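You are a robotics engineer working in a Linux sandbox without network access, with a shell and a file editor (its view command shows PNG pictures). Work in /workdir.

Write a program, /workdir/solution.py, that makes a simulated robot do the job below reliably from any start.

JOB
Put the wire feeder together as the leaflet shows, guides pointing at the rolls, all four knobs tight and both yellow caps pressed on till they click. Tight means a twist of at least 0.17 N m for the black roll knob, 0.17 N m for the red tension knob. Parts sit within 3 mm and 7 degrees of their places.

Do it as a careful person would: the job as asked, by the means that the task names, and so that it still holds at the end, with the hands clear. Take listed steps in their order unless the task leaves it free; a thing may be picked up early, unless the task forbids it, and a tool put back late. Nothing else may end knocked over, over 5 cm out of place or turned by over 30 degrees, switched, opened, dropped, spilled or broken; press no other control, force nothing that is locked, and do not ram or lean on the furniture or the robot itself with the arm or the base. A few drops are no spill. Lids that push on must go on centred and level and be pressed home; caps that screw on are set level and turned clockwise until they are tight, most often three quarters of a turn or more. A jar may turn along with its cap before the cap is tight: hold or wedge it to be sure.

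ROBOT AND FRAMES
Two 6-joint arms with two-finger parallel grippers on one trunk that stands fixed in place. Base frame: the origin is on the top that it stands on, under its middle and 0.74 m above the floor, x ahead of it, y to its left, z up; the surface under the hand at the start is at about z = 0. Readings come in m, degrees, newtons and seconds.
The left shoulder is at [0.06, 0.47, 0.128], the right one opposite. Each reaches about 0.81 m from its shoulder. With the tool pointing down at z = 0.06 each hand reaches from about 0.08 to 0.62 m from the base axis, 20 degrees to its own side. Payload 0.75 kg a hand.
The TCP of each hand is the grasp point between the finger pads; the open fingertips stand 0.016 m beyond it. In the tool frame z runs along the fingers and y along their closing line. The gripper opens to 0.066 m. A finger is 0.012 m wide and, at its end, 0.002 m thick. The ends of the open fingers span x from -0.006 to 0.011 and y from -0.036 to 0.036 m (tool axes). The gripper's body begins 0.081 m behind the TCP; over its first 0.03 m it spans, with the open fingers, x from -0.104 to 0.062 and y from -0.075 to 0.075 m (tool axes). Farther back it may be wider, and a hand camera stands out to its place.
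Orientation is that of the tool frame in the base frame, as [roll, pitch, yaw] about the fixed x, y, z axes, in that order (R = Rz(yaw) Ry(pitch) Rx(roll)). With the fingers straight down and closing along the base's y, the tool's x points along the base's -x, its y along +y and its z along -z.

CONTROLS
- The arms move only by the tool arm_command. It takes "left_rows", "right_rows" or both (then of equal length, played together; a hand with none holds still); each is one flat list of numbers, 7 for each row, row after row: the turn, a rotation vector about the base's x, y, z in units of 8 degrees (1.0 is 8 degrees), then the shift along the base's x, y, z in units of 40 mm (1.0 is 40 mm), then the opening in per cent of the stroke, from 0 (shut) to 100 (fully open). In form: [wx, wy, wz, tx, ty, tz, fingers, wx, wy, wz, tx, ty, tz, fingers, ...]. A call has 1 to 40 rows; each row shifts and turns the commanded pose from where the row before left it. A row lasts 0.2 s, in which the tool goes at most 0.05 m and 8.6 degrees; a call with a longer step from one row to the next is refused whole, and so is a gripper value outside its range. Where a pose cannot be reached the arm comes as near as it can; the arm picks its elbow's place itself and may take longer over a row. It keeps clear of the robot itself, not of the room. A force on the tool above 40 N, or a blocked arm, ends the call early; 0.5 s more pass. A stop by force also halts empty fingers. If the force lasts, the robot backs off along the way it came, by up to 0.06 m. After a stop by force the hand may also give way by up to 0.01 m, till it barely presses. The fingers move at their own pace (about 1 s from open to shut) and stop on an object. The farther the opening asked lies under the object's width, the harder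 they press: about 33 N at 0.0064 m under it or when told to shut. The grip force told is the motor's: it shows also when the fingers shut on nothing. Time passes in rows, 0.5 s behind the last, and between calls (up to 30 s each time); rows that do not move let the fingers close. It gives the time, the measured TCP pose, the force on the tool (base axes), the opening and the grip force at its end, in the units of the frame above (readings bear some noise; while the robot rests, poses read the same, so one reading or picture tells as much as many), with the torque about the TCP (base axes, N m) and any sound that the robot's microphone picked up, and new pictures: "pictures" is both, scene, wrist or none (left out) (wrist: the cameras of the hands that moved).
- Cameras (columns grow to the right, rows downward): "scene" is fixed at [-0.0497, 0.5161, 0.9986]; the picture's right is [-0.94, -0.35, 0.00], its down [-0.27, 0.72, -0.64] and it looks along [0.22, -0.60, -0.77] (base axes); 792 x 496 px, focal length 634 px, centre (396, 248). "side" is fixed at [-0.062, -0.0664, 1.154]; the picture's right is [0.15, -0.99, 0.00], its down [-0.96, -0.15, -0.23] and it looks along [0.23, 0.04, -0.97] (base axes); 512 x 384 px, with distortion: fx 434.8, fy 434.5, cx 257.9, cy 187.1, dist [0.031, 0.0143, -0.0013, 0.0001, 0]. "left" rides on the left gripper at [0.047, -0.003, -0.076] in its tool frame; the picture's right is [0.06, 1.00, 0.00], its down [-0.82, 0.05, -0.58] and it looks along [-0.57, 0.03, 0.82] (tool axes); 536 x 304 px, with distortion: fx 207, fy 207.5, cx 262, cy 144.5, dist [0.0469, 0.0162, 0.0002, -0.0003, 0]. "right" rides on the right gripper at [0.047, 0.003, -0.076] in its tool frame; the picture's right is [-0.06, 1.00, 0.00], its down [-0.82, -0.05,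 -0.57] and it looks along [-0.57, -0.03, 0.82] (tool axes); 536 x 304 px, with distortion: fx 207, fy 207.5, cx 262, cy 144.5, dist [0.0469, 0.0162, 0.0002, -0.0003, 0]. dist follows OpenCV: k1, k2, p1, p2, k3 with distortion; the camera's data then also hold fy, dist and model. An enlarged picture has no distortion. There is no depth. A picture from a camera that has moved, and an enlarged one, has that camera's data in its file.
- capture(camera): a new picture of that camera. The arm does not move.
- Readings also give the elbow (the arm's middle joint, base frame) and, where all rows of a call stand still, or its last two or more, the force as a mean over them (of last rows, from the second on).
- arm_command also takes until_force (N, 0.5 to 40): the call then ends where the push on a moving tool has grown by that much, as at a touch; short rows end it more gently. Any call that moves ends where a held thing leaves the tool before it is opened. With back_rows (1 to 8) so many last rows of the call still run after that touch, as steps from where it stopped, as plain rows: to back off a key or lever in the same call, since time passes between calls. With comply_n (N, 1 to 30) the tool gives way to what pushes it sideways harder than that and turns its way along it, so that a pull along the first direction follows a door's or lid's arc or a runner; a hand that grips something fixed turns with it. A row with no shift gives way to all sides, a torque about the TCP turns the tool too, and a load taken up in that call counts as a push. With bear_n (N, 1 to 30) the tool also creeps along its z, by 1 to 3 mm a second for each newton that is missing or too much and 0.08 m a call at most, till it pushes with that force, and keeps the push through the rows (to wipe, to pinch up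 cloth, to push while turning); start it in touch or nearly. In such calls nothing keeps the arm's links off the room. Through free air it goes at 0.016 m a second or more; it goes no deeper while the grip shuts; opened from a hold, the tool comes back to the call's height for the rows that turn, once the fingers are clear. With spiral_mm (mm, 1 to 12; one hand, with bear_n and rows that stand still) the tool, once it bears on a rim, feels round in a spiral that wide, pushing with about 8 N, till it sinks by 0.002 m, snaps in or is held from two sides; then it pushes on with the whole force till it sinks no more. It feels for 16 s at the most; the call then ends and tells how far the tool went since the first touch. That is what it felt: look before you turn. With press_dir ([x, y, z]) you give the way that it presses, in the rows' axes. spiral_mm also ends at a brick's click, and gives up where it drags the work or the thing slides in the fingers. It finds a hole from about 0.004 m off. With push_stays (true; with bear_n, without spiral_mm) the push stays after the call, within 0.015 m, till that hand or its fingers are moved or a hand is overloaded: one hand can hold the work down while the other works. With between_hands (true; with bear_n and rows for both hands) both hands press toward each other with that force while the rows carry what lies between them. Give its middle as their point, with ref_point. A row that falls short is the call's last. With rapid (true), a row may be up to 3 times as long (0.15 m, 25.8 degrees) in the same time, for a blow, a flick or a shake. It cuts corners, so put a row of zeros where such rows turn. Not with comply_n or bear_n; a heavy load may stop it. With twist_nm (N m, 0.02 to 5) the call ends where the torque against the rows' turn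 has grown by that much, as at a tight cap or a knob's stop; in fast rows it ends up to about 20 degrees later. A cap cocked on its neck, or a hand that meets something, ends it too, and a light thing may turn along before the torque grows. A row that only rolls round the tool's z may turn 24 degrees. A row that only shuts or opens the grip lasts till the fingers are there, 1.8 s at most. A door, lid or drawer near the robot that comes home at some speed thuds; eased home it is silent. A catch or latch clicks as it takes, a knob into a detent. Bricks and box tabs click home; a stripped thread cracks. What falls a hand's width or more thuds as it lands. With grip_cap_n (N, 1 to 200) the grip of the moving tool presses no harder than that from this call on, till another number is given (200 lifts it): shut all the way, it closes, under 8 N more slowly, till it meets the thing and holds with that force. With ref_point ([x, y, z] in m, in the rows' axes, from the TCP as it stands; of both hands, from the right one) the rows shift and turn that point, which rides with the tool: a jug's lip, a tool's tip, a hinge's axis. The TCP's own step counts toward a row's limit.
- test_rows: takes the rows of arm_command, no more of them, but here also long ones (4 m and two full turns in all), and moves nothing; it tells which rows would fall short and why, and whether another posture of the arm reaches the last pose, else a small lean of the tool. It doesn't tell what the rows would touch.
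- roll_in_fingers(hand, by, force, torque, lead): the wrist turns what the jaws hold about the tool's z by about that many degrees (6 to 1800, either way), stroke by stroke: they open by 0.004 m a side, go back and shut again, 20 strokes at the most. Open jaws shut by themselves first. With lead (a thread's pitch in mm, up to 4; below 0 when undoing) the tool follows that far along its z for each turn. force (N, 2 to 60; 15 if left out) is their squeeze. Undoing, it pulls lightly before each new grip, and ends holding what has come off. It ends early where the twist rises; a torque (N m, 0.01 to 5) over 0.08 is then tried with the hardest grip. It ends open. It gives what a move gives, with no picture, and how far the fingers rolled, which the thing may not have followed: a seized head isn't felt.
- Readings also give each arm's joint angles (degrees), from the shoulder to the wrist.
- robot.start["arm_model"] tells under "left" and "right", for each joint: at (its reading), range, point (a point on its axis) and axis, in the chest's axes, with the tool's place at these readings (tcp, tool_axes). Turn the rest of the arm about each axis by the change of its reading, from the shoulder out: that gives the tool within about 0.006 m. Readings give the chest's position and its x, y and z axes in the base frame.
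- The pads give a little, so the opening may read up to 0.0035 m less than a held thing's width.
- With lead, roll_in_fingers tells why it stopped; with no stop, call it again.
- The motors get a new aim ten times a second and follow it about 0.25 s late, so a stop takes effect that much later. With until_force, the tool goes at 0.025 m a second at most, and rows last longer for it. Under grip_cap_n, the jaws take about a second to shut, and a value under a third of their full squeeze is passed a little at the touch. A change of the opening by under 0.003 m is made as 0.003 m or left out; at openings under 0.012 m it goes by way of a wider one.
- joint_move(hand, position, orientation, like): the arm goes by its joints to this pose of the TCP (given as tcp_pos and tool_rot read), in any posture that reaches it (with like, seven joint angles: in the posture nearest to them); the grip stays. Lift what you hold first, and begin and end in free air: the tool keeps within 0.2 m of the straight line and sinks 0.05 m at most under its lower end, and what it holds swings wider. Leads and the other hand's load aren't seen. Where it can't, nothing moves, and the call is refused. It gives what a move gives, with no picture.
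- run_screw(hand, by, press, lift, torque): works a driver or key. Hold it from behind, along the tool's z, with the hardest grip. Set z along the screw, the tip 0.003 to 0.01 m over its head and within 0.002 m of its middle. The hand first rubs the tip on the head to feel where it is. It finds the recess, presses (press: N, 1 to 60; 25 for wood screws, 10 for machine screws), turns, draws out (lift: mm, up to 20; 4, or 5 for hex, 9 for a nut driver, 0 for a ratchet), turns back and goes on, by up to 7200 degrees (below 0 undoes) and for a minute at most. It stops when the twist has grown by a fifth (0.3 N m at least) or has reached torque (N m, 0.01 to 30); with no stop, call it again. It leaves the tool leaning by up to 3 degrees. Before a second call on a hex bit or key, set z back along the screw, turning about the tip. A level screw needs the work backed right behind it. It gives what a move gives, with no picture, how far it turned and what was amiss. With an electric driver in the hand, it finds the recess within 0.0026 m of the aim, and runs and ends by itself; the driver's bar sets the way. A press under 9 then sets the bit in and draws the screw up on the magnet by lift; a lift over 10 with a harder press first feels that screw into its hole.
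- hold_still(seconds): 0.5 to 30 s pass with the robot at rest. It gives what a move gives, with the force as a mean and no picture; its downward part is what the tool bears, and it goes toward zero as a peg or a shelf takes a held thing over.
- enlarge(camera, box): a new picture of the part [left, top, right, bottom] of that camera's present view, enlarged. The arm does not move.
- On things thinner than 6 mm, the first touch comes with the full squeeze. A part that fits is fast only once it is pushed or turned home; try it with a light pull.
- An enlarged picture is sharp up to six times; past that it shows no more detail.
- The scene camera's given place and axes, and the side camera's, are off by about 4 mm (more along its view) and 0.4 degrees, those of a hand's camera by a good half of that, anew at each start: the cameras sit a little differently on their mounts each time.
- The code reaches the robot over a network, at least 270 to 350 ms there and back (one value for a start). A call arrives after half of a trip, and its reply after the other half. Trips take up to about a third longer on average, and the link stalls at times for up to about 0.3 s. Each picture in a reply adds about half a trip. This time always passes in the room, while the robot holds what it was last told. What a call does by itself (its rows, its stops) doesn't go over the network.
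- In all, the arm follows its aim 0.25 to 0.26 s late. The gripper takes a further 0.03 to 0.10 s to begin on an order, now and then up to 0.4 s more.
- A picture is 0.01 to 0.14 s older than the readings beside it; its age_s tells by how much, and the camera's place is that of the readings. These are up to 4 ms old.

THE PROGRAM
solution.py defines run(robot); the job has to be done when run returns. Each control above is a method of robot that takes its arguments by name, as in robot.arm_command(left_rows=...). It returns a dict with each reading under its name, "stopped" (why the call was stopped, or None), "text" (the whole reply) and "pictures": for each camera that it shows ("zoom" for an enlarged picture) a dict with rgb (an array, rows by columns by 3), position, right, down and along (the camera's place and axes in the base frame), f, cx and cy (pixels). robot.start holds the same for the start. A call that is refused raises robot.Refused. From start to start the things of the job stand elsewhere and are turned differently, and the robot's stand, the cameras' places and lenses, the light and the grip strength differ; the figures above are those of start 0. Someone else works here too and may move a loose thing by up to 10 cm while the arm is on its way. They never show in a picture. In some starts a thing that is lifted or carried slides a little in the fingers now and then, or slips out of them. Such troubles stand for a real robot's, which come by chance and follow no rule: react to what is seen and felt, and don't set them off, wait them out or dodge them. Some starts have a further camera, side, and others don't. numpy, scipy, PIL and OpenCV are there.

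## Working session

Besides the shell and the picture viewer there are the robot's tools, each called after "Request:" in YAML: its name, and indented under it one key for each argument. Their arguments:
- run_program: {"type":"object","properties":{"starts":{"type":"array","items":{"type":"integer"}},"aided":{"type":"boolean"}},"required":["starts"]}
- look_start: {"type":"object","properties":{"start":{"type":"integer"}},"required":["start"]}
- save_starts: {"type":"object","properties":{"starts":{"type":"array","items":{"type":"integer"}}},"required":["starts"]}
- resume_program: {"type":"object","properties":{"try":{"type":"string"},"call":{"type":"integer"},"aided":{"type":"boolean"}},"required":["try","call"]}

Start 0 reads:
t: 0.0
left_tcp_pos: [0.396, 0.4699, 0.2685]
left_tool_rot: [179.9, -0.9, 179.8]
left_ft_force: [-0.7, -0.5, -0.5]
left_ft_torque: [0.0, 0.0, 0.02]
left_grip_width: 0.0659
left_grip_force: 0.1
left_joint angles: [0.1, -3.4, 0.0, 86.3, -0.1, 98.1, -0.2]
left_elbow: [0.1021, 0.4699, 0.431]
right_tcp_pos: [0.3101, -0.4148, 0.2746]
right_tool_rot: [-179.8, -0.7, 180.0]
right_ft_force: [-0.1, 0.1, 0.8]
right_ft_torque: [0.02, -0.02, -0.01]
right_grip_width: 0.0659
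right_grip_force: 0.0
right_joint angles: [12.5, -18.4, 0.0, 100.2, -0.1, 99.0, 12.4]
right_elbow: [0.023, -0.478, 0.4309]
chest position: [0.0001, -0.0, 0.128]
chest axes: [[1.0, 0.0, 0.0], [0.0, 1.0, 0.0], [0.0, 0.0, 1.0]]
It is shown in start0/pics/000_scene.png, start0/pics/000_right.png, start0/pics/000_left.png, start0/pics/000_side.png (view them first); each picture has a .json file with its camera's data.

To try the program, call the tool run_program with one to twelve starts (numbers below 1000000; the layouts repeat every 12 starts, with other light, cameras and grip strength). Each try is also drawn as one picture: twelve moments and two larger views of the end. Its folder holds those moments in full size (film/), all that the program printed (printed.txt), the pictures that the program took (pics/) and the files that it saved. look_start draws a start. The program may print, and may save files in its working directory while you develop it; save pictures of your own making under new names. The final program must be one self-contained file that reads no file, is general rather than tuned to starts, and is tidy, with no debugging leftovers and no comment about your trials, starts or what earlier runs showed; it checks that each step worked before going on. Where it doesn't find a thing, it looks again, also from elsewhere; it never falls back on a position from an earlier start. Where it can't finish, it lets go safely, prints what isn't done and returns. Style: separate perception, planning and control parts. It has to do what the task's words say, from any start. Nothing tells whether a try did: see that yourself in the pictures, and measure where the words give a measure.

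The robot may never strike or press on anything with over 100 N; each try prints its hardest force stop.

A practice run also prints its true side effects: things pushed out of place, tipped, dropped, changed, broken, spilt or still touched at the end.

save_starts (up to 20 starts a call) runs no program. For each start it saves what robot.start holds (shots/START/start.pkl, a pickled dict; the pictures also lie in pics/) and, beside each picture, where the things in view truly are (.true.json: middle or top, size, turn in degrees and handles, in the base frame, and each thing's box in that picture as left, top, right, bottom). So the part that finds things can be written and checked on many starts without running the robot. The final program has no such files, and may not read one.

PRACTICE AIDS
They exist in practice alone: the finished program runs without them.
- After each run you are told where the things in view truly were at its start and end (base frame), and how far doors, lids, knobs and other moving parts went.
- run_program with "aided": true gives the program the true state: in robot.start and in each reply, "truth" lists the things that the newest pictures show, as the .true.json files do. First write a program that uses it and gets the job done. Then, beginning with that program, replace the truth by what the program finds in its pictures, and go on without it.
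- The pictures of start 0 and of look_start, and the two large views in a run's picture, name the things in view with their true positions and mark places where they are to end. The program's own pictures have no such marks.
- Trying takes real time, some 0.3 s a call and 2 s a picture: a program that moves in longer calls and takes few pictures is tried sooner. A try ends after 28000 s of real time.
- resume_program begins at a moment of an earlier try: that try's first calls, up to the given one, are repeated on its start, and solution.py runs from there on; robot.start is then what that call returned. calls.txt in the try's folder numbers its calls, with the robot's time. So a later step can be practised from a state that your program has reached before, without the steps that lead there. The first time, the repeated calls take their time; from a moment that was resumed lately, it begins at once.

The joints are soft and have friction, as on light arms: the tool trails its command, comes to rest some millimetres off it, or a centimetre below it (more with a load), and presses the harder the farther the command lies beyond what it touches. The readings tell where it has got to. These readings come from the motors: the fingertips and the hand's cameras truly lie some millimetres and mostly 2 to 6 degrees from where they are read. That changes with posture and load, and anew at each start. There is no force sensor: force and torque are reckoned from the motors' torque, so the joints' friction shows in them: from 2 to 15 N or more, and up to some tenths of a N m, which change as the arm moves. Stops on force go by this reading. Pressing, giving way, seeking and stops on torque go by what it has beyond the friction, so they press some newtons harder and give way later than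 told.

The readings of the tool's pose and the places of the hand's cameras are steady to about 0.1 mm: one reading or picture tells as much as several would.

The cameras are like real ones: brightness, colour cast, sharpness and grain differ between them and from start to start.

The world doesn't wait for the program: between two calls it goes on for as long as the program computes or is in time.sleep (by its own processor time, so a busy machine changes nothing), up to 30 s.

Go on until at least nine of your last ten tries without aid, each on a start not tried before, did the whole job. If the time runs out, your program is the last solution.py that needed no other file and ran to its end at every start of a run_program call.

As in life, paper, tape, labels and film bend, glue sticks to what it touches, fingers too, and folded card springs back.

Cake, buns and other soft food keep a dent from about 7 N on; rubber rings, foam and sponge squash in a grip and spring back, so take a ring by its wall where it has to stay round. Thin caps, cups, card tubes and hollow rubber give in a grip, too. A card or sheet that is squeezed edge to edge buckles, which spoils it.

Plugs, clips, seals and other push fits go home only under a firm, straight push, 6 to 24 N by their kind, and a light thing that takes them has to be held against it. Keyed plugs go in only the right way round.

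```bash
cd /workdir; ls -laR . | head -50; cat start0/pics/*.json; nproc; free -g; python3 -c "import cv2, scipy, numpy; print(cv2.__version__, scipy.__version__, numpy.__version__)"; python3 --version
```

```text
.:
total 16
drwxr-xr-x  4 agent agent 4096 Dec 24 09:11 .
drwxr-xr-x 22 root  root  4096 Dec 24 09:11 ..
drwxr-xr-x  2 agent agent 4096 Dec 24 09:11 pics
drwxr-xr-x  3 agent agent 4096 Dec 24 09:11 start0

./pics:
total 8
drwxr-xr-x 2 agent agent 4096 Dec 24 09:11 .
drwxr-xr-x 4 agent agent 4096 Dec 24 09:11 ..

./start0:
total 12
drwxr-xr-x 3 agent agent 4096 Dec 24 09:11 .
drwxr-xr-x 4 agent agent 4096 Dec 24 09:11 ..
drwxr-xr-x 2 agent agent 4096 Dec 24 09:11 pics

./start0/pics:
total 1324
drwxr-xr-x 2 agent agent   4096 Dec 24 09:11 .
drwxr-xr-x 3 agent agent   4096 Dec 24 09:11 ..
-rw-r--r-- 1 agent agent    276 Jan  1  1970 000_left.json
-rw-r--r-- 1 agent agent 224687 Jan  1  1970 000_left.png
-rw-r--r-- 1 agent agent    277 Jan  1  1970 000_right.json
-rw-r--r-- 1 agent agent 197111 Jan  1  1970 000_right.png
-rw-r--r-- 1 agent agent    200 Jan  1  1970 000_scene.json
-rw-r--r-- 1 agent agent 613470 Jan  1  1970 000_scene.png
-rw-r--r-- 1 agent agent    275 Jan  1  1970 000_side.json
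-rw-r--r-- 1 agent agent 287209 Jan  1  1970 000_side.png
{"position": [0.3505, 0.4669, 0.3445], "right": [-0.0559, 0.9984, 0.0031], "down": [0.8258, 0.0445, 0.5622], "along": [0.5612, 0.0341, -0.8269], "f": 207.0, "cx": 262.0, "cy": 144.5, "fy": 207.5, "dist": [0.0469, 0.0162, 0.0002, -0.0003, 0], "model": "radial", "age_s": 0.028}{"position": [0.2642, -0.4113, 0.3512], "right": [0.0587, 0.9983, -0.0044], "down": [0.824, -0.046, 0.5649], "along": [0.5637, -0.0367, -0.8252], "f": 207.0, "cx": 262.0, "cy": 144.5, "fy": 207.5, "dist": [0.0469, 0.0162, 0.0002, -0.0003, 0], "model": "radial", "age_s": 0.055}{"position": [-0.0497, 0.5161, 0.9986], "right": [-0.9371, -0.3492, 0.0], "down": [-0.2697, 0.7237, -0.6352], "along": [0.2218, -0.5953, -0.7723], "f": 633.7, "cx": 396.0, "cy": 248.0, "age_s": 0.114}{"position": [-0.062, -0.0664, 1.154], "right": [0.1505, -0.9886, 0.0], "down": [-0.9612, -0.1463, -0.2338], "along": [0.2311, 0.0352, -0.9723], "f": 434.8, "cx": 257.9, "cy": 187.1, "fy": 434.5, "dist": [0.031, 0.0143, -0.0013, 0.0001, 0], "model": "radial", "age_s": 0.129}2
               total        used        free      shared  buff/cache   available
Mem:               3           0           3           0           0           3
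Swap:              0           0           0
4.12.0 1.16.1 2.3.5
Python 3.13.15
```

View /workdir/start0/pics/000_scene.png

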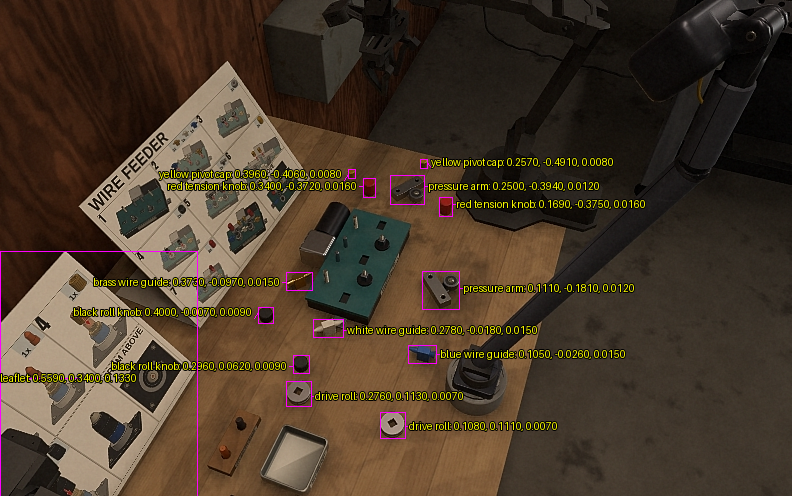

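View /workdir/start0/pics/000_right.png

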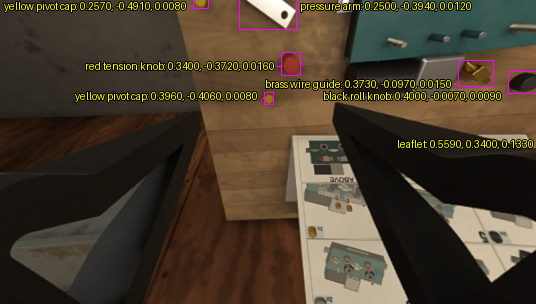

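View /workdir/start0/pics/000_left.png

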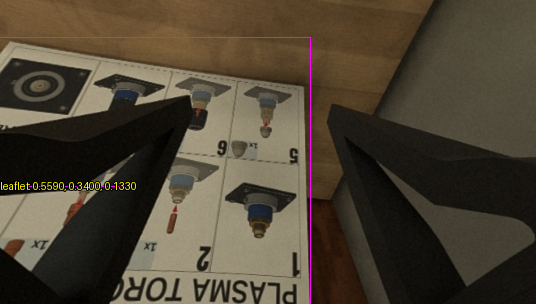

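View /workdir/start0/pics/000_side.png

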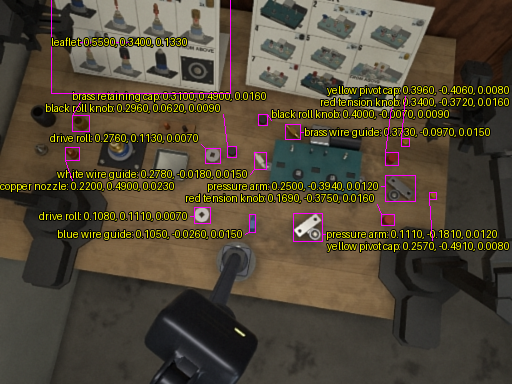

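Request:
save_starts:
  starts: [0,1,2,3,4,5,6,7,8,9,10,11]

```text
shots/0: start.pkl, pics/000_scene.true.json, pics/000_right.true.json, pics/000_left.true.json, pics/000_side.true.json
shots/1: start.pkl, pics/000_scene.true.json, pics/000_right.true.json, pics/000_left.true.json, pics/000_side.true.json
shots/2: start.pkl, pics/000_scene.true.json, pics/000_right.true.json, pics/000_left.true.json, pics/000_side.true.json
shots/3: start.pkl, pics/000_scene.true.json, pics/000_right.true.json, pics/000_left.true.json, pics/000_side.true.json
shots/4: start.pkl, pics/000_scene.true.json, pics/000_right.true.json, pics/000_left.true.json, pics/000_side.true.json
shots/5: start.pkl, pics/000_scene.true.json, pics/000_right.true.json, pics/000_left.true.json, pics/000_side.true.json
shots/6: start.pkl, pics/000_scene.true.json, pics/000_right.true.json, pics/000_left.true.json, pics/000_side.true.json
shots/7: start.pkl, pics/000_scene.true.json, pics/000_right.true.json, pics/000_left.true.json, pics/000_side.true.json
shots/8: start.pkl, pics/000_scene.true.json, pics/000_right.true.json, pics/000_left.true.json, pics/000_side.true.json
shots/9: start.pkl, pics/000_scene.true.json, pics/000_right.true.json, pics/000_left.true.json, pics/000_side.true.json
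shots/10: start.pkl, pics/000_scene.true.json, pics/000_right.true.json, pics/000_left.true.json, pics/000_side.true.json
shots/11: start.pkl, pics/000_scene.true.json, pics/000_right.true.json, pics/000_left.true.json, pics/000_side.true.json
```

```bash
cd /workdir; cat > solution.py <<'EOF'
import numpy as np
from PIL import Image
def run(robot):
    print({k:v for k,v in robot.start.items() if k!='pictures'})
    print([m for m in dir(robot) if not m.startswith('_')])
    for i,(cam,box) in enumerate([('scene',[70,50,340,340]),('scene',[80,130,212,262]),('scene',[150,60,282,192]),('scene',[130,200,262,332]),('scene',[200,130,332,262]),('scene',[290,190,422,330]),('side',[240,0,440,110]),('side',[260,120,370,200]),
      ('scene',[340,150,470,230]),('scene',[400,255,480,320]),('scene',[250,260,360,345]),('scene',[280,340,440,440])]):
        r=robot.enlarge(camera=cam,box=box)
        p=r['pictures']['zoom']
        print(r['text'], p['rgb'].shape, {k:v for k,v in p.items() if k!='rgb'})
EOF
```

```text
(no output)
```

Request:
run_program:
  starts: [0]
  aided: true

```text
start 0: the program ran to its end; ended at 7 s after 12 calls; force stops 0; side effects: none; picture: runs/002_start0/film.png
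truly, at the start (base frame, m): blue wire guide middle [0.105, -0.026, 0.015], turned 4.0 degrees; white wire guide middle [0.278, -0.018, 0.015], turned -138.0 degrees; brass wire guide middle [0.373, -0.097, 0.015], turned -128.0 degrees; drive roll middle [0.108, 0.111, 0.007], turned -129.0 degrees; pressure arm middle [0.25, -0.394, 0.012], turned -123.0 degrees; drive roll middle [0.276, 0.113, 0.007], turned 174.0 degrees; pressure arm middle [0.111, -0.181, 0.012], turned -44.0 degrees; black roll knob middle [0.4, -0.007, 0.009], turned -164.0 degrees; red tension knob middle [0.169, -0.375, 0.016], turned -176.0 degrees; yellow pivot cap middle [0.257, -0.491, 0.008], turned -100.0 degrees; black roll knob middle [0.296, 0.062, 0.009], turned -92.0 degrees; red tension knob middle [0.34, -0.372, 0.016], turned -142.0 degrees; yellow pivot cap middle [0.396, -0.406, 0.008], turned -100.0 degrees; brass retaining cap middle [0.31, 0.49, 0.016], turned -90.0 degrees; leaflet middle [0.559, 0.34, 0.133], turned -90.0 degrees; copper nozzle middle [0.22, 0.49, 0.023], turned -90.0 degrees
truly, at the end (base frame, m): blue wire guide middle [0.105, -0.026, 0.015], turned 4.0 degrees; white wire guide middle [0.278, -0.018, 0.015], turned -138.0 degrees; brass wire guide middle [0.373, -0.097, 0.015], turned -128.0 degrees; drive roll middle [0.108, 0.111, 0.007], turned -129.0 degrees; pressure arm middle [0.25, -0.394, 0.012], turned -123.0 degrees; drive roll middle [0.276, 0.113, 0.007], turned 174.0 degrees; pressure arm middle [0.111, -0.181, 0.012], turned -44.0 degrees; black roll knob middle [0.4, -0.007, 0.009], turned -164.0 degrees; red tension knob middle [0.169, -0.375, 0.016], turned -176.0 degrees; yellow pivot cap middle [0.257, -0.491, 0.008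], turned -100.0 degrees; black roll knob middle [0.296, 0.062, 0.009], turned -92.0 degrees; red tension knob middle [0.34, -0.372, 0.016], turned -142.0 degrees; yellow pivot cap middle [0.396, -0.406, 0.008], turned -100.0 degrees; brass retaining cap middle [0.31, 0.49, 0.016], turned -90.0 degrees; leaflet middle [0.559, 0.34, 0.133], turned -90.0 degrees; copper nozzle middle [0.22, 0.49, 0.023], turned -90.0 degrees
7237, -0.6352]), 'along': array([ 0.2218, -0.5953, -0.7723]), 'f': 2381.0, 'cx': 1147.5, 'cy': 180.4, 'age_s': 0.104}
3.76 times; it has an f, cx and cy of its own (496, 792, 3) {'position': array([-0.0497,  0.5161,  0.9986]), 'right': array([-0.9371, -0.3492,  0.    ]), 'down': array([-0.2697,  0.7237, -0.6352]), 'along': array([ 0.2218, -0.5953, -0.7723]), 'f': 2381.0, 'cx': 884.5, 'cy': 443.4, 'age_s': 0.109}
3.54 times; it has an f, cx and cy of its own (496, 792, 3) {'position': array([-0.0497,  0.5161,  0.9986]), 'right': array([-0.9371, -0.3492,  0.    ]), 'down': array([-0.2697,  0.7237, -0.6352]), 'along': array([ 0.2218, -0.5953, -0.7723]), 'f': 2245.0, 'cx': 537.7, 'cy': 205.5, 'age_s': 0.104}
2.58 times; it has an f, cx and cy of its own (384, 512, 3) {'position': array([-0.062 , -0.0664,  1.154 ]), 'right': array([ 0.1505, -0.9886,  0.    ]), 'down': array([-0.9612, -0.1463, -0.2338]), 'along': array([ 0.2311,  0.0352, -0.9723]), 'f': 1120.9, 'cx': 46.1, 'cy': 510.6, 'age_s': 0.103}
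4.66 times; it has an f, cx and cy of its own (384, 512, 3) {'position': array([-0.062 , -0.0664,  1.154 ]), 'right': array([ 0.1505, -0.9886,  0.    ]), 'down': array([-0.9612, -0.1463, -0.2338]), 'along': array([ 0.2311,  0.0352, -0.9723]), 'f': 2027.8, 'cx': -9.7, 'cy': 318.0, 'age_s': 0.081}
6.09 times; it has an f, cx and cy of its own (496, 792, 3) {'position': array([-0.0497,  0.5161,  0.9986]), 'right': array([-0.9371, -0.3492,  0.    ]), 'down': array([-0.2697,  0.7237, -0.6352]), 'along': array([ 0.2218, -0.5953, -0.7723]), 'f': 3860.4, 'cx': 341.2, 'cy': 601.4, 'age_s': 0.101}
7.63 times; it has an f, cx and cy of its own (496, 792, 3) {'position': array([-0.0497,  0.5161,  0.9986]), 'right': array([-0.9371, -0.3492,  0.    ]), 'down': array([-0.2697,  0.7237, -0.6352]), 'along': array([ 0.2218, -0.5953, -0.7723]), 'f': 4835.3, 'cx': 60.2, 'cy': -53.4, 'age_s': 0.119}
5.83 times; it has an f, cx and cy of its own (496, 792, 3) {'position': array([-0.0497,  0.5161,  0.9986]), 'right': array([-0.9371, -0.3492,  0.    ]), 'down': array([-0.2697,  0.7237, -0.6352]), 'along': array([ 0.2218, -0.5953, -0.7723]), 'f': 3697.6, 'cx': 927.0, 'cy': -70.0, 'age_s': 0.097}
4.95 times; it has an f, cx and cy of its own (496, 792, 3) {'position': array([-0.0497,  0.5161,  0.9986]), 'right': array([-0.9371, -0.3492,  0.    ]), 'down': array([-0.2697,  0.7237, -0.6352]), 'along': array([ 0.2218, -0.5953, -0.7723]), 'f': 3136.6, 'cx': 574.2, 'cy': -454.9, 'age_s': 0.095}
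```

```bash
cd /workdir; ls -R runs | head -60; head -c 7000 runs/002_start0/printed.txt; echo; cat shots/0/pics/000_scene.true.json; ls shots/0/pics
```

```text
runs:
002_start0

runs/002_start0:
calls.txt
film
film.png
pics
printed.txt
solution.py

runs/002_start0/film:
00_0s.png
01_0s.png
02_0s.png
03_5s.png
04_5s.png
05_5s.png
06_5s.png
07_5s.png
08_5s.png
09_7s.png
10_7s.png
11_7s.png

runs/002_start0/pics:
000_left.json
000_left.png
000_right.json
000_right.png
000_scene.json
000_scene.png
000_side.json
000_side.png
001_zoom.json
001_zoom.png
002_zoom.json
002_zoom.png
003_zoom.json
003_zoom.png
004_zoom.json
004_zoom.png
005_zoom.json
005_zoom.png
006_zoom.json
006_zoom.png
007_zoom.json
007_zoom.png
008_zoom.json
008_zoom.png
009_zoom.json
009_zoom.png
010_zoom.json
010_zoom.png
012_zoom.json
012_zoom.png
013_zoom.json
013_zoom.png
{'stopped': None, 'text': 't: 0.0\nleft_tcp_pos: [0.396, 0.4699, 0.2685]\nleft_tool_rot: [179.9, -0.9, 179.8]\nleft_ft_force: [-0.7, -0.5, -0.5]\nleft_ft_torque: [0.0, 0.0, 0.02]\nleft_grip_width: 0.0659\nleft_grip_force: 0.1\nleft_joint angles: [0.1, -3.4, 0.0, 86.3, -0.1, 98.1, -0.2]\nleft_elbow: [0.1021, 0.4699, 0.431]\nright_tcp_pos: [0.3101, -0.4148, 0.2746]\nright_tool_rot: [-179.8, -0.7, 180.0]\nright_ft_force: [-0.1, 0.1, 0.8]\nright_ft_torque: [0.02, -0.02, -0.01]\nright_grip_width: 0.0659\nright_grip_force: 0.0\nright_joint angles: [12.5, -18.4, 0.0, 100.2, -0.1, 99.0, 12.4]\nright_elbow: [0.023, -0.478, 0.4309]\nchest position: [0.0001, -0.0, 0.128]\nchest axes: [[1.0, 0.0, 0.0], [0.0, 1.0, 0.0], [0.0, 0.0, 1.0]]', 't': 0.0, 'left_tcp_pos': [0.396, 0.4699, 0.2685], 'left_tool_rot': [179.9, -0.9, 179.8], 'left_ft_force': [-0.7, -0.5, -0.5], 'left_ft_torque': [0.0, 0.0, 0.02], 'left_grip_width': 0.0659, 'left_grip_force': 0.1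, 'left_joint angles': [0.1, -3.4, 0.0, 86.3, -0.1, 98.1, -0.2], 'left_elbow': [0.1021, 0.4699, 0.431], 'right_tcp_pos': [0.3101, -0.4148, 0.2746], 'right_tool_rot': [-179.8, -0.7, 180.0], 'right_ft_force': [-0.1, 0.1, 0.8], 'right_ft_torque': [0.02, -0.02, -0.01], 'right_grip_width': 0.0659, 'right_grip_force': 0.0, 'right_joint angles': [12.5, -18.4, 0.0, 100.2, -0.1, 99.0, 12.4], 'right_elbow': [0.023, -0.478, 0.4309], 'chest position': [0.0001, -0.0, 0.128], 'chest axes': [[1.0, 0.0, 0.0], [0.0, 1.0, 0.0], [0.0, 0.0, 1.0]], 'truth': [{'name': 'blue wire guide', 'centre': [0.105, -0.026, 0.015], 'size': [0.048, 0.014, 0.03], 'yaw': 4.0, 'tilt': 0, 'foot_top_z': [0.0, 0.03]}, {'name': 'white wire guide', 'centre': [0.278, -0.018, 0.015], 'size': [0.056, 0.014, 0.03], 'yaw': -138.0, 'tilt': 0, 'foot_top_z': [0.0, 0.03]}, {'name': 'brass wire guide', 'centre': [0.373, -0.097, 0.015], 'size': [0.051, 0.014, 0.03], 'yaw': -128.0, 'tilt': 0, 'foot_top_z': [0.0, 0.03]}, {'name': 'drive roll', 'centre': [0.108, 0.111, 0.007], 'size': [0.04, 0.04, 0.014], 'yaw': -129.0, 'tilt': 0, 'foot_top_z': [0.0, 0.014]}, {'name': 'pressure arm', 'centre': [0.25, -0.394, 0.012], 'size': [0.074, 0.057, 0.023], 'yaw': -123.0, 'tilt': 0, 'foot_top_z': [0.0, 0.023]}, {'name': 'drive roll', 'centre': [0.276, 0.113, 0.007], 'size': [0.04, 0.04, 0.014], 'yaw': 174.0, 'tilt': 0, 'foot_top_z': [0.0, 0.014]}, {'name': 'pressure arm', 'centre': [0.111, -0.181, 0.012], 'size': [0.074, 0.057, 0.023], 'yaw': -44.0, 'tilt': 0, 'foot_top_z': [0.0, 0.023]}, {'name': 'black roll knob', 'centre': [0.4, -0.007, 0.009], 'size': [0.025, 0.025, 0.018], 'yaw': -164.0, 'tilt': 0, 'foot_top_z': [0.0, 0.018]}, {'name': 'red tension knob', 'centre': [0.169, -0.375, 0.016], 'size': [0.025, 0.025, 0.032], 'yaw': -176.0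, 'tilt': 0, 'foot_top_z': [0.0, 0.032]}, {'name': 'yellow pivot cap', 'centre': [0.257, -0.491, 0.008], 'size': [0.016, 0.016, 0.016], 'yaw': -100.0, 'tilt': 0, 'foot_top_z': [0.0, 0.016]}, {'name': 'black roll knob', 'centre': [0.296, 0.062, 0.009], 'size': [0.025, 0.025, 0.018], 'yaw': -92.0, 'tilt': 0, 'foot_top_z': [0.0, 0.018]}, {'name': 'red tension knob', 'centre': [0.34, -0.372, 0.016], 'size': [0.025, 0.025, 0.032], 'yaw': -142.0, 'tilt': 0, 'foot_top_z': [0.0, 0.032]}, {'name': 'yellow pivot cap', 'centre': [0.396, -0.406, 0.008], 'size': [0.016, 0.016, 0.016], 'yaw': -100.0, 'tilt': 0, 'foot_top_z': [0.0, 0.016]}, {'name': 'brass retaining cap', 'centre': [0.31, 0.49, 0.016], 'size': [0.034, 0.034, 0.031], 'yaw': -90.0, 'tilt': 0, 'foot_top_z': [0.0, 0.031]}, {'name': 'leaflet', 'centre': [0.559, 0.34, 0.133], 'size': [0.42, 0.193, 0.265], 'yaw': -90.0, 'tilt': 0, 'foot_top_z': [0.0, 0.265]}, {'name': 'copper nozzle', 'centre': [0.22, 0.49, 0.023], 'size': [0.025, 0.025, 0.046], 'yaw': -90.0, 'tilt': 0, 'foot_top_z': [0.0, 0.046]}], 'arm_model': {'left': {'at': [0.1, -3.41, 0.0, 86.28, -0.12, 98.05, -0.19], 'range': [[-175.0, 175.0], [-104.0, 70.0], [0.0, 0.0], [2.0, 178.0], [-175.0, 175.0], [-105.0, 126.0], [-175.0, 175.0]], 'point': [[0.06, 0.47, -0.048], [0.06, 0.47, 0.0], [0.06, 0.47, 0.0], [0.1016, 0.4699, 0.303], [0.3001, 0.4696, 0.3278], [0.3993, 0.4694, 0.3402], [0.3976, 0.4697, 0.2355]], 'axis': [[0.0, 0.0, -1.0], [0.0017, 1.0, 0.0], [0.0, 0.0, 0.0], [0.0017, 1.0, 0.0], [-0.9923, 0.0017, -0.124], [0.0014, 1.0, 0.0021], [0.0162, -0.0022, 0.9999]], 'slides': [False, False, False, False, False, False, False], 'tcp': [0.3961, 0.4699, 0.1405], 'tool_axes': [[-0.9999, 0.0039, 0.0154], [0.004, 1.0, 0.0021], [-0.0154, 0.0022, -0.9999]]}, 'right': {'at': [12.46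, -18.41, 0.0, 100.16, -0.05, 99.03, 12.36], 'range': [[-175.0, 175.0], [-104.0, 70.0], [0.0, 0.0], [2.0, 178.0], [-175.0, 175.0], [-105.0, 126.0], [-175.0, 175.0]], 'point': [[0.06, -0.47, -0.048], [0.06, -0.47, 0.0], [0.06, -0.47, 0.0], [0.0227, -0.4783, 0.3035], [0.2159, -0.4355, 0.3322], [0.3126, -0.4142, 0.3466], [0.3112, -0.4146, 0.2418]], 'axis': [[0.0, 0.0, 1.0], [-0.2158, 0.9764, 0.0], [0.0, 0.0, 0.0], [-0.2158, 0.9764, 0.0], [0.9663, 0.2135, 0.1435], [-0.2156, 0.9765, -0.0009], [-0.0131, -0.0039, -0.9999]], 'slides': [False, False, False, False, False, False, False], 'tcp': [0.31, -0.415, 0.1468], 'tool_axes': [[-0.9999, -0.0009, 0.0123], [-0.0009, 1.0, -0.0038], [-0.0123, -0.0039, -0.9999]]}}}
['Refused', 'start']
1.71 times; it has an f, cx and cy of its own (496, 792, 3) {'position': array([-0.0497,  0.5161,  0.9986]), 'right': array([-0.9371, -0.3492,  0.    ]), 'down': array([-0.2697,  0.7237, -0.6352]), 'along': array([ 0.2218, -0.5953, -0.7723]), 'f': 1083.8, 'cx': 677.3, 'cy': 338.6, 'age_s': 0.087}
3.76 times; it has an f, cx and cy of its own (496, 792, 3) {'position': array([-0.0497,  0.5161,  0.9986]), 'right': array([-0.9371, -0.3492,  0.    ]), 'down': array([-0.2697,  0.7237, -0.6352]), 'along': array([ 0.2218, -0.5953, -0.7723]), 'f': 2381.0, 'cx': 1335.4, 'cy': 443.4, 'age_s': 0.085}
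3.76 times; it has an f, cx and cy of its own (496, 792, 3) {'position': array([-0.0497,  0.5161,  0.9986]), 'right': array([-0.9371, -0.3492,  0.    ]), 'down': array([-0.2697,  0.7237, -0.6352]), 'along': array([ 0.2218, -0.5953, -0.7723]), 'f': 2381.0, 'cx': 1072.4, 'cy': 706.4, 'age_s': 0.11}
3.76 times; it has an f, cx and cy of its own (496, 792, 3) {'position': array([-0.0497,  0.5161,  0.9986]), 'right': array([-0.9371, -0.3492,  0.    ]), 'down': array([-0.2697,  0.7237, -0.6352]), 'along': array([ 0.2218, -0.5953, -0.7723]), 'f': 2381.0, 'cx': 1147.5, 'cy': 180.4, 'age_s': 0.104}
3.76 times; it has an f, cx and cy of its own (496, 792, 3) {'position': array([-0.0497,  0.5161,  0.9986]), 'right': array([-0.9371, -0.3492,  0.    ]), 'down': array([-0.2697,  0.7237, -0.6352]), 'along': array([ 0.2218, -0.5953, -0.7723]), 'f': 2381.0, 'cx': 884.5, 'cy': 443.4, 'age_s': 0.109}
3.54 times; it has an f, cx and cy of its own (496, 792, 3) {'position': array([-0.0497,  0.5161,  0.9986]), 'right': array([-0.9371, -0.3492,  0.    ]), 'down': array([-0.2697,  0.7237, -0.6352]), 'along': array([ 0.2218
{"time_s": 0.0, "things": [{"name": "blue wire guide", "centre": [0.105, -0.026, 0.015], "size": [0.048, 0.014, 0.03], "yaw": 4.0, "tilt": 0, "foot_top_z": [0.0, 0.03], "box": [408, 345, 436, 363]}, {"name": "white wire guide", "centre": [0.278, -0.018, 0.015], "size": [0.056, 0.014, 0.03], "yaw": -138.0, "tilt": 0, "foot_top_z": [0.0, 0.03], "box": [313, 319, 343, 337]}, {"name": "brass wire guide", "centre": [0.373, -0.097, 0.015], "size": [0.051, 0.014, 0.03], "yaw": -128.0, "tilt": 0, "foot_top_z": [0.0, 0.03], "box": [286, 272, 312, 290]}, {"name": "drive roll", "centre": [0.108, 0.111, 0.007], "size": [0.04, 0.04, 0.014], "yaw": -129.0, "tilt": 0, "foot_top_z": [0.0, 0.014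], "box": [380, 412, 405, 438]}, {"name": "pressure arm", "centre": [0.25, -0.394, 0.012], "size": [0.074, 0.057, 0.023], "yaw": -123.0, "tilt": 0, "foot_top_z": [0.0, 0.023], "box": [390, 175, 424, 204]}, {"name": "drive roll", "centre": [0.276, 0.113, 0.007], "size": [0.04, 0.04, 0.014], "yaw": 174.0, "tilt": 0, "foot_top_z": [0.0, 0.014], "box": [286, 381, 311, 406]}, {"name": "pressure arm", "centre": [0.111, -0.181, 0.012], "size": [0.074, 0.057, 0.023], "yaw": -44.0, "tilt": 0, "foot_top_z": [0.0, 0.023], "box": [422, 271, 459, 309]}, {"name": "black roll knob", "centre": [0.4, -0.007, 0.009], "size": [0.025, 0.025, 0.018], "yaw": -164.0, "tilt": 0, "foot_top_z": [0.0, 0.018], "box": [258, 307, 273, 323]}, {"name": "red tension knob", "centre": [0.169, -0.375, 0.016], "size": [0.025, 0.025, 0.032], "yaw": -176.0, "tilt": 0, "foot_top_z": [0.0, 0.032], "box": [439, 197, 452, 216]}, {"name": "yellow pivot cap", "centre": [0.257, -0.491, 0.008], "size": [0.016, 0.016, 0.016], "yaw": -100.0, "tilt": 0, "foot_top_z": [0.0, 0.016], "box": [420, 159, 427, 168]}, {"name": "black roll knob", "centre": [0.296, 0.062, 0.009], "size": [0.025, 0.025, 0.018], "yaw": -92.0, "tilt": 0, "foot_top_z": [0.0, 0.018], "box": [293, 355, 309, 373]}, {"name": "red tension knob", "centre": [0.34, -0.372, 0.016], "size": [0.025, 0.025, 0.032], "yaw": -142.0, "tilt": 0, "foot_top_z": [0.0, 0.032], "box": [363, 178, 375, 197]}, {"name": "yellow pivot cap", "centre": [0.396, -0.406, 0.008], "size": [0.016, 0.016, 0.016], "yaw": -100.0, "tilt": 0, "foot_top_z": [0.0, 0.016], "box": [348, 169, 355, 178]}, {"name": "brass retaining cap", "centre": [0.31, 0.49, 0.016], "size": [0.034, 0.034, 0.031], "yaw": -90.0, "tilt": 0, "foot_top_z": [0.0, 0.031]}, {"name": "leaflet", "centre": [0.559, 0.34, 0.133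], "size": [0.42, 0.193, 0.265], "yaw": -90.0, "tilt": 0, "foot_top_z": [0.0, 0.265], "box": [0, 251, 197, 496]}, {"name": "copper nozzle", "centre": [0.22, 0.49, 0.023], "size": [0.025, 0.025, 0.046], "yaw": -90.0, "tilt": 0, "foot_top_z": [0.0, 0.046]}]}000_left.json
000_left.png
000_left.true.json
000_right.json
000_right.png
000_right.true.json
000_scene.json
000_scene.png
000_scene.true.json
000_side.json
000_side.png
000_side.true.json
```

View /workdir/runs/002_start0/film.png

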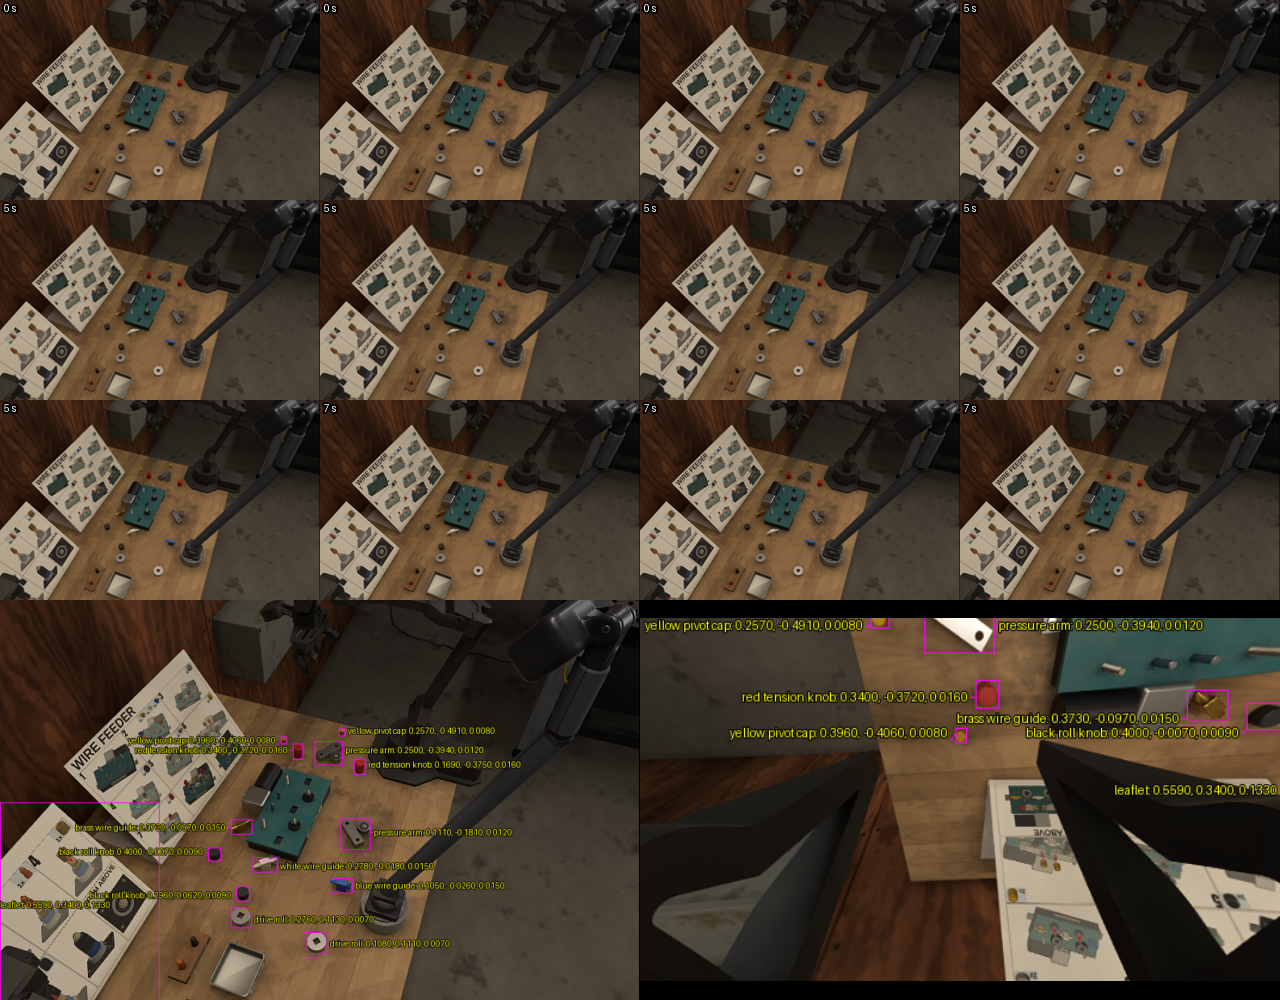

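```bash
cd /workdir; mkdir -p tmp; cat > mont.py <<'EOF'
import sys, numpy as np
from PIL import Image, ImageDraw
def mont(files, out, cols=2, scale=1.0, labels=None):
    ims=[Image.open(f).convert('RGB') if isinstance(f,str) else Image.fromarray(f) for f in files]
    ims=[i.resize((int(i.width*scale),int(i.height*scale)),Image.LANCZOS) for i in ims]
    w=max(i.width for i in ims);h=max(i.height for i in ims)
    rows=(len(ims)+cols-1)//cols
    M=Image.new('RGB',(w*cols,h*rows))
    for k,i in enumerate(ims):
        M.paste(i,((k%cols)*w,(k//cols)*h))
        l = labels[k] if labels else (files[k].split('/')[-1] if isinstance(files[k],str) else str(k))
        ImageDraw.Draw(M).text(((k%cols)*w+3,(k//cols)*h+3),l,fill=(255,255,0))
    M.save(out)
if __name__=='__main__':
    mont(sys.argv[4:],sys.argv[1],int(sys.argv[2]),float(sys.argv[3]))
EOF
P=runs/002_start0/pics; python3 mont.py tmp/a.png 2 1 $P/002_zoom.png $P/003_zoom.png $P/004_zoom.png $P/005_zoom.png;  python3 mont.py tmp/b.png 2 1 $P/006_zoom.png $P/007_zoom.png $P/009_zoom.png $P/010_zoom.png $P/012_zoom.png $P/013_zoom.png
```

```text
(no output)
```

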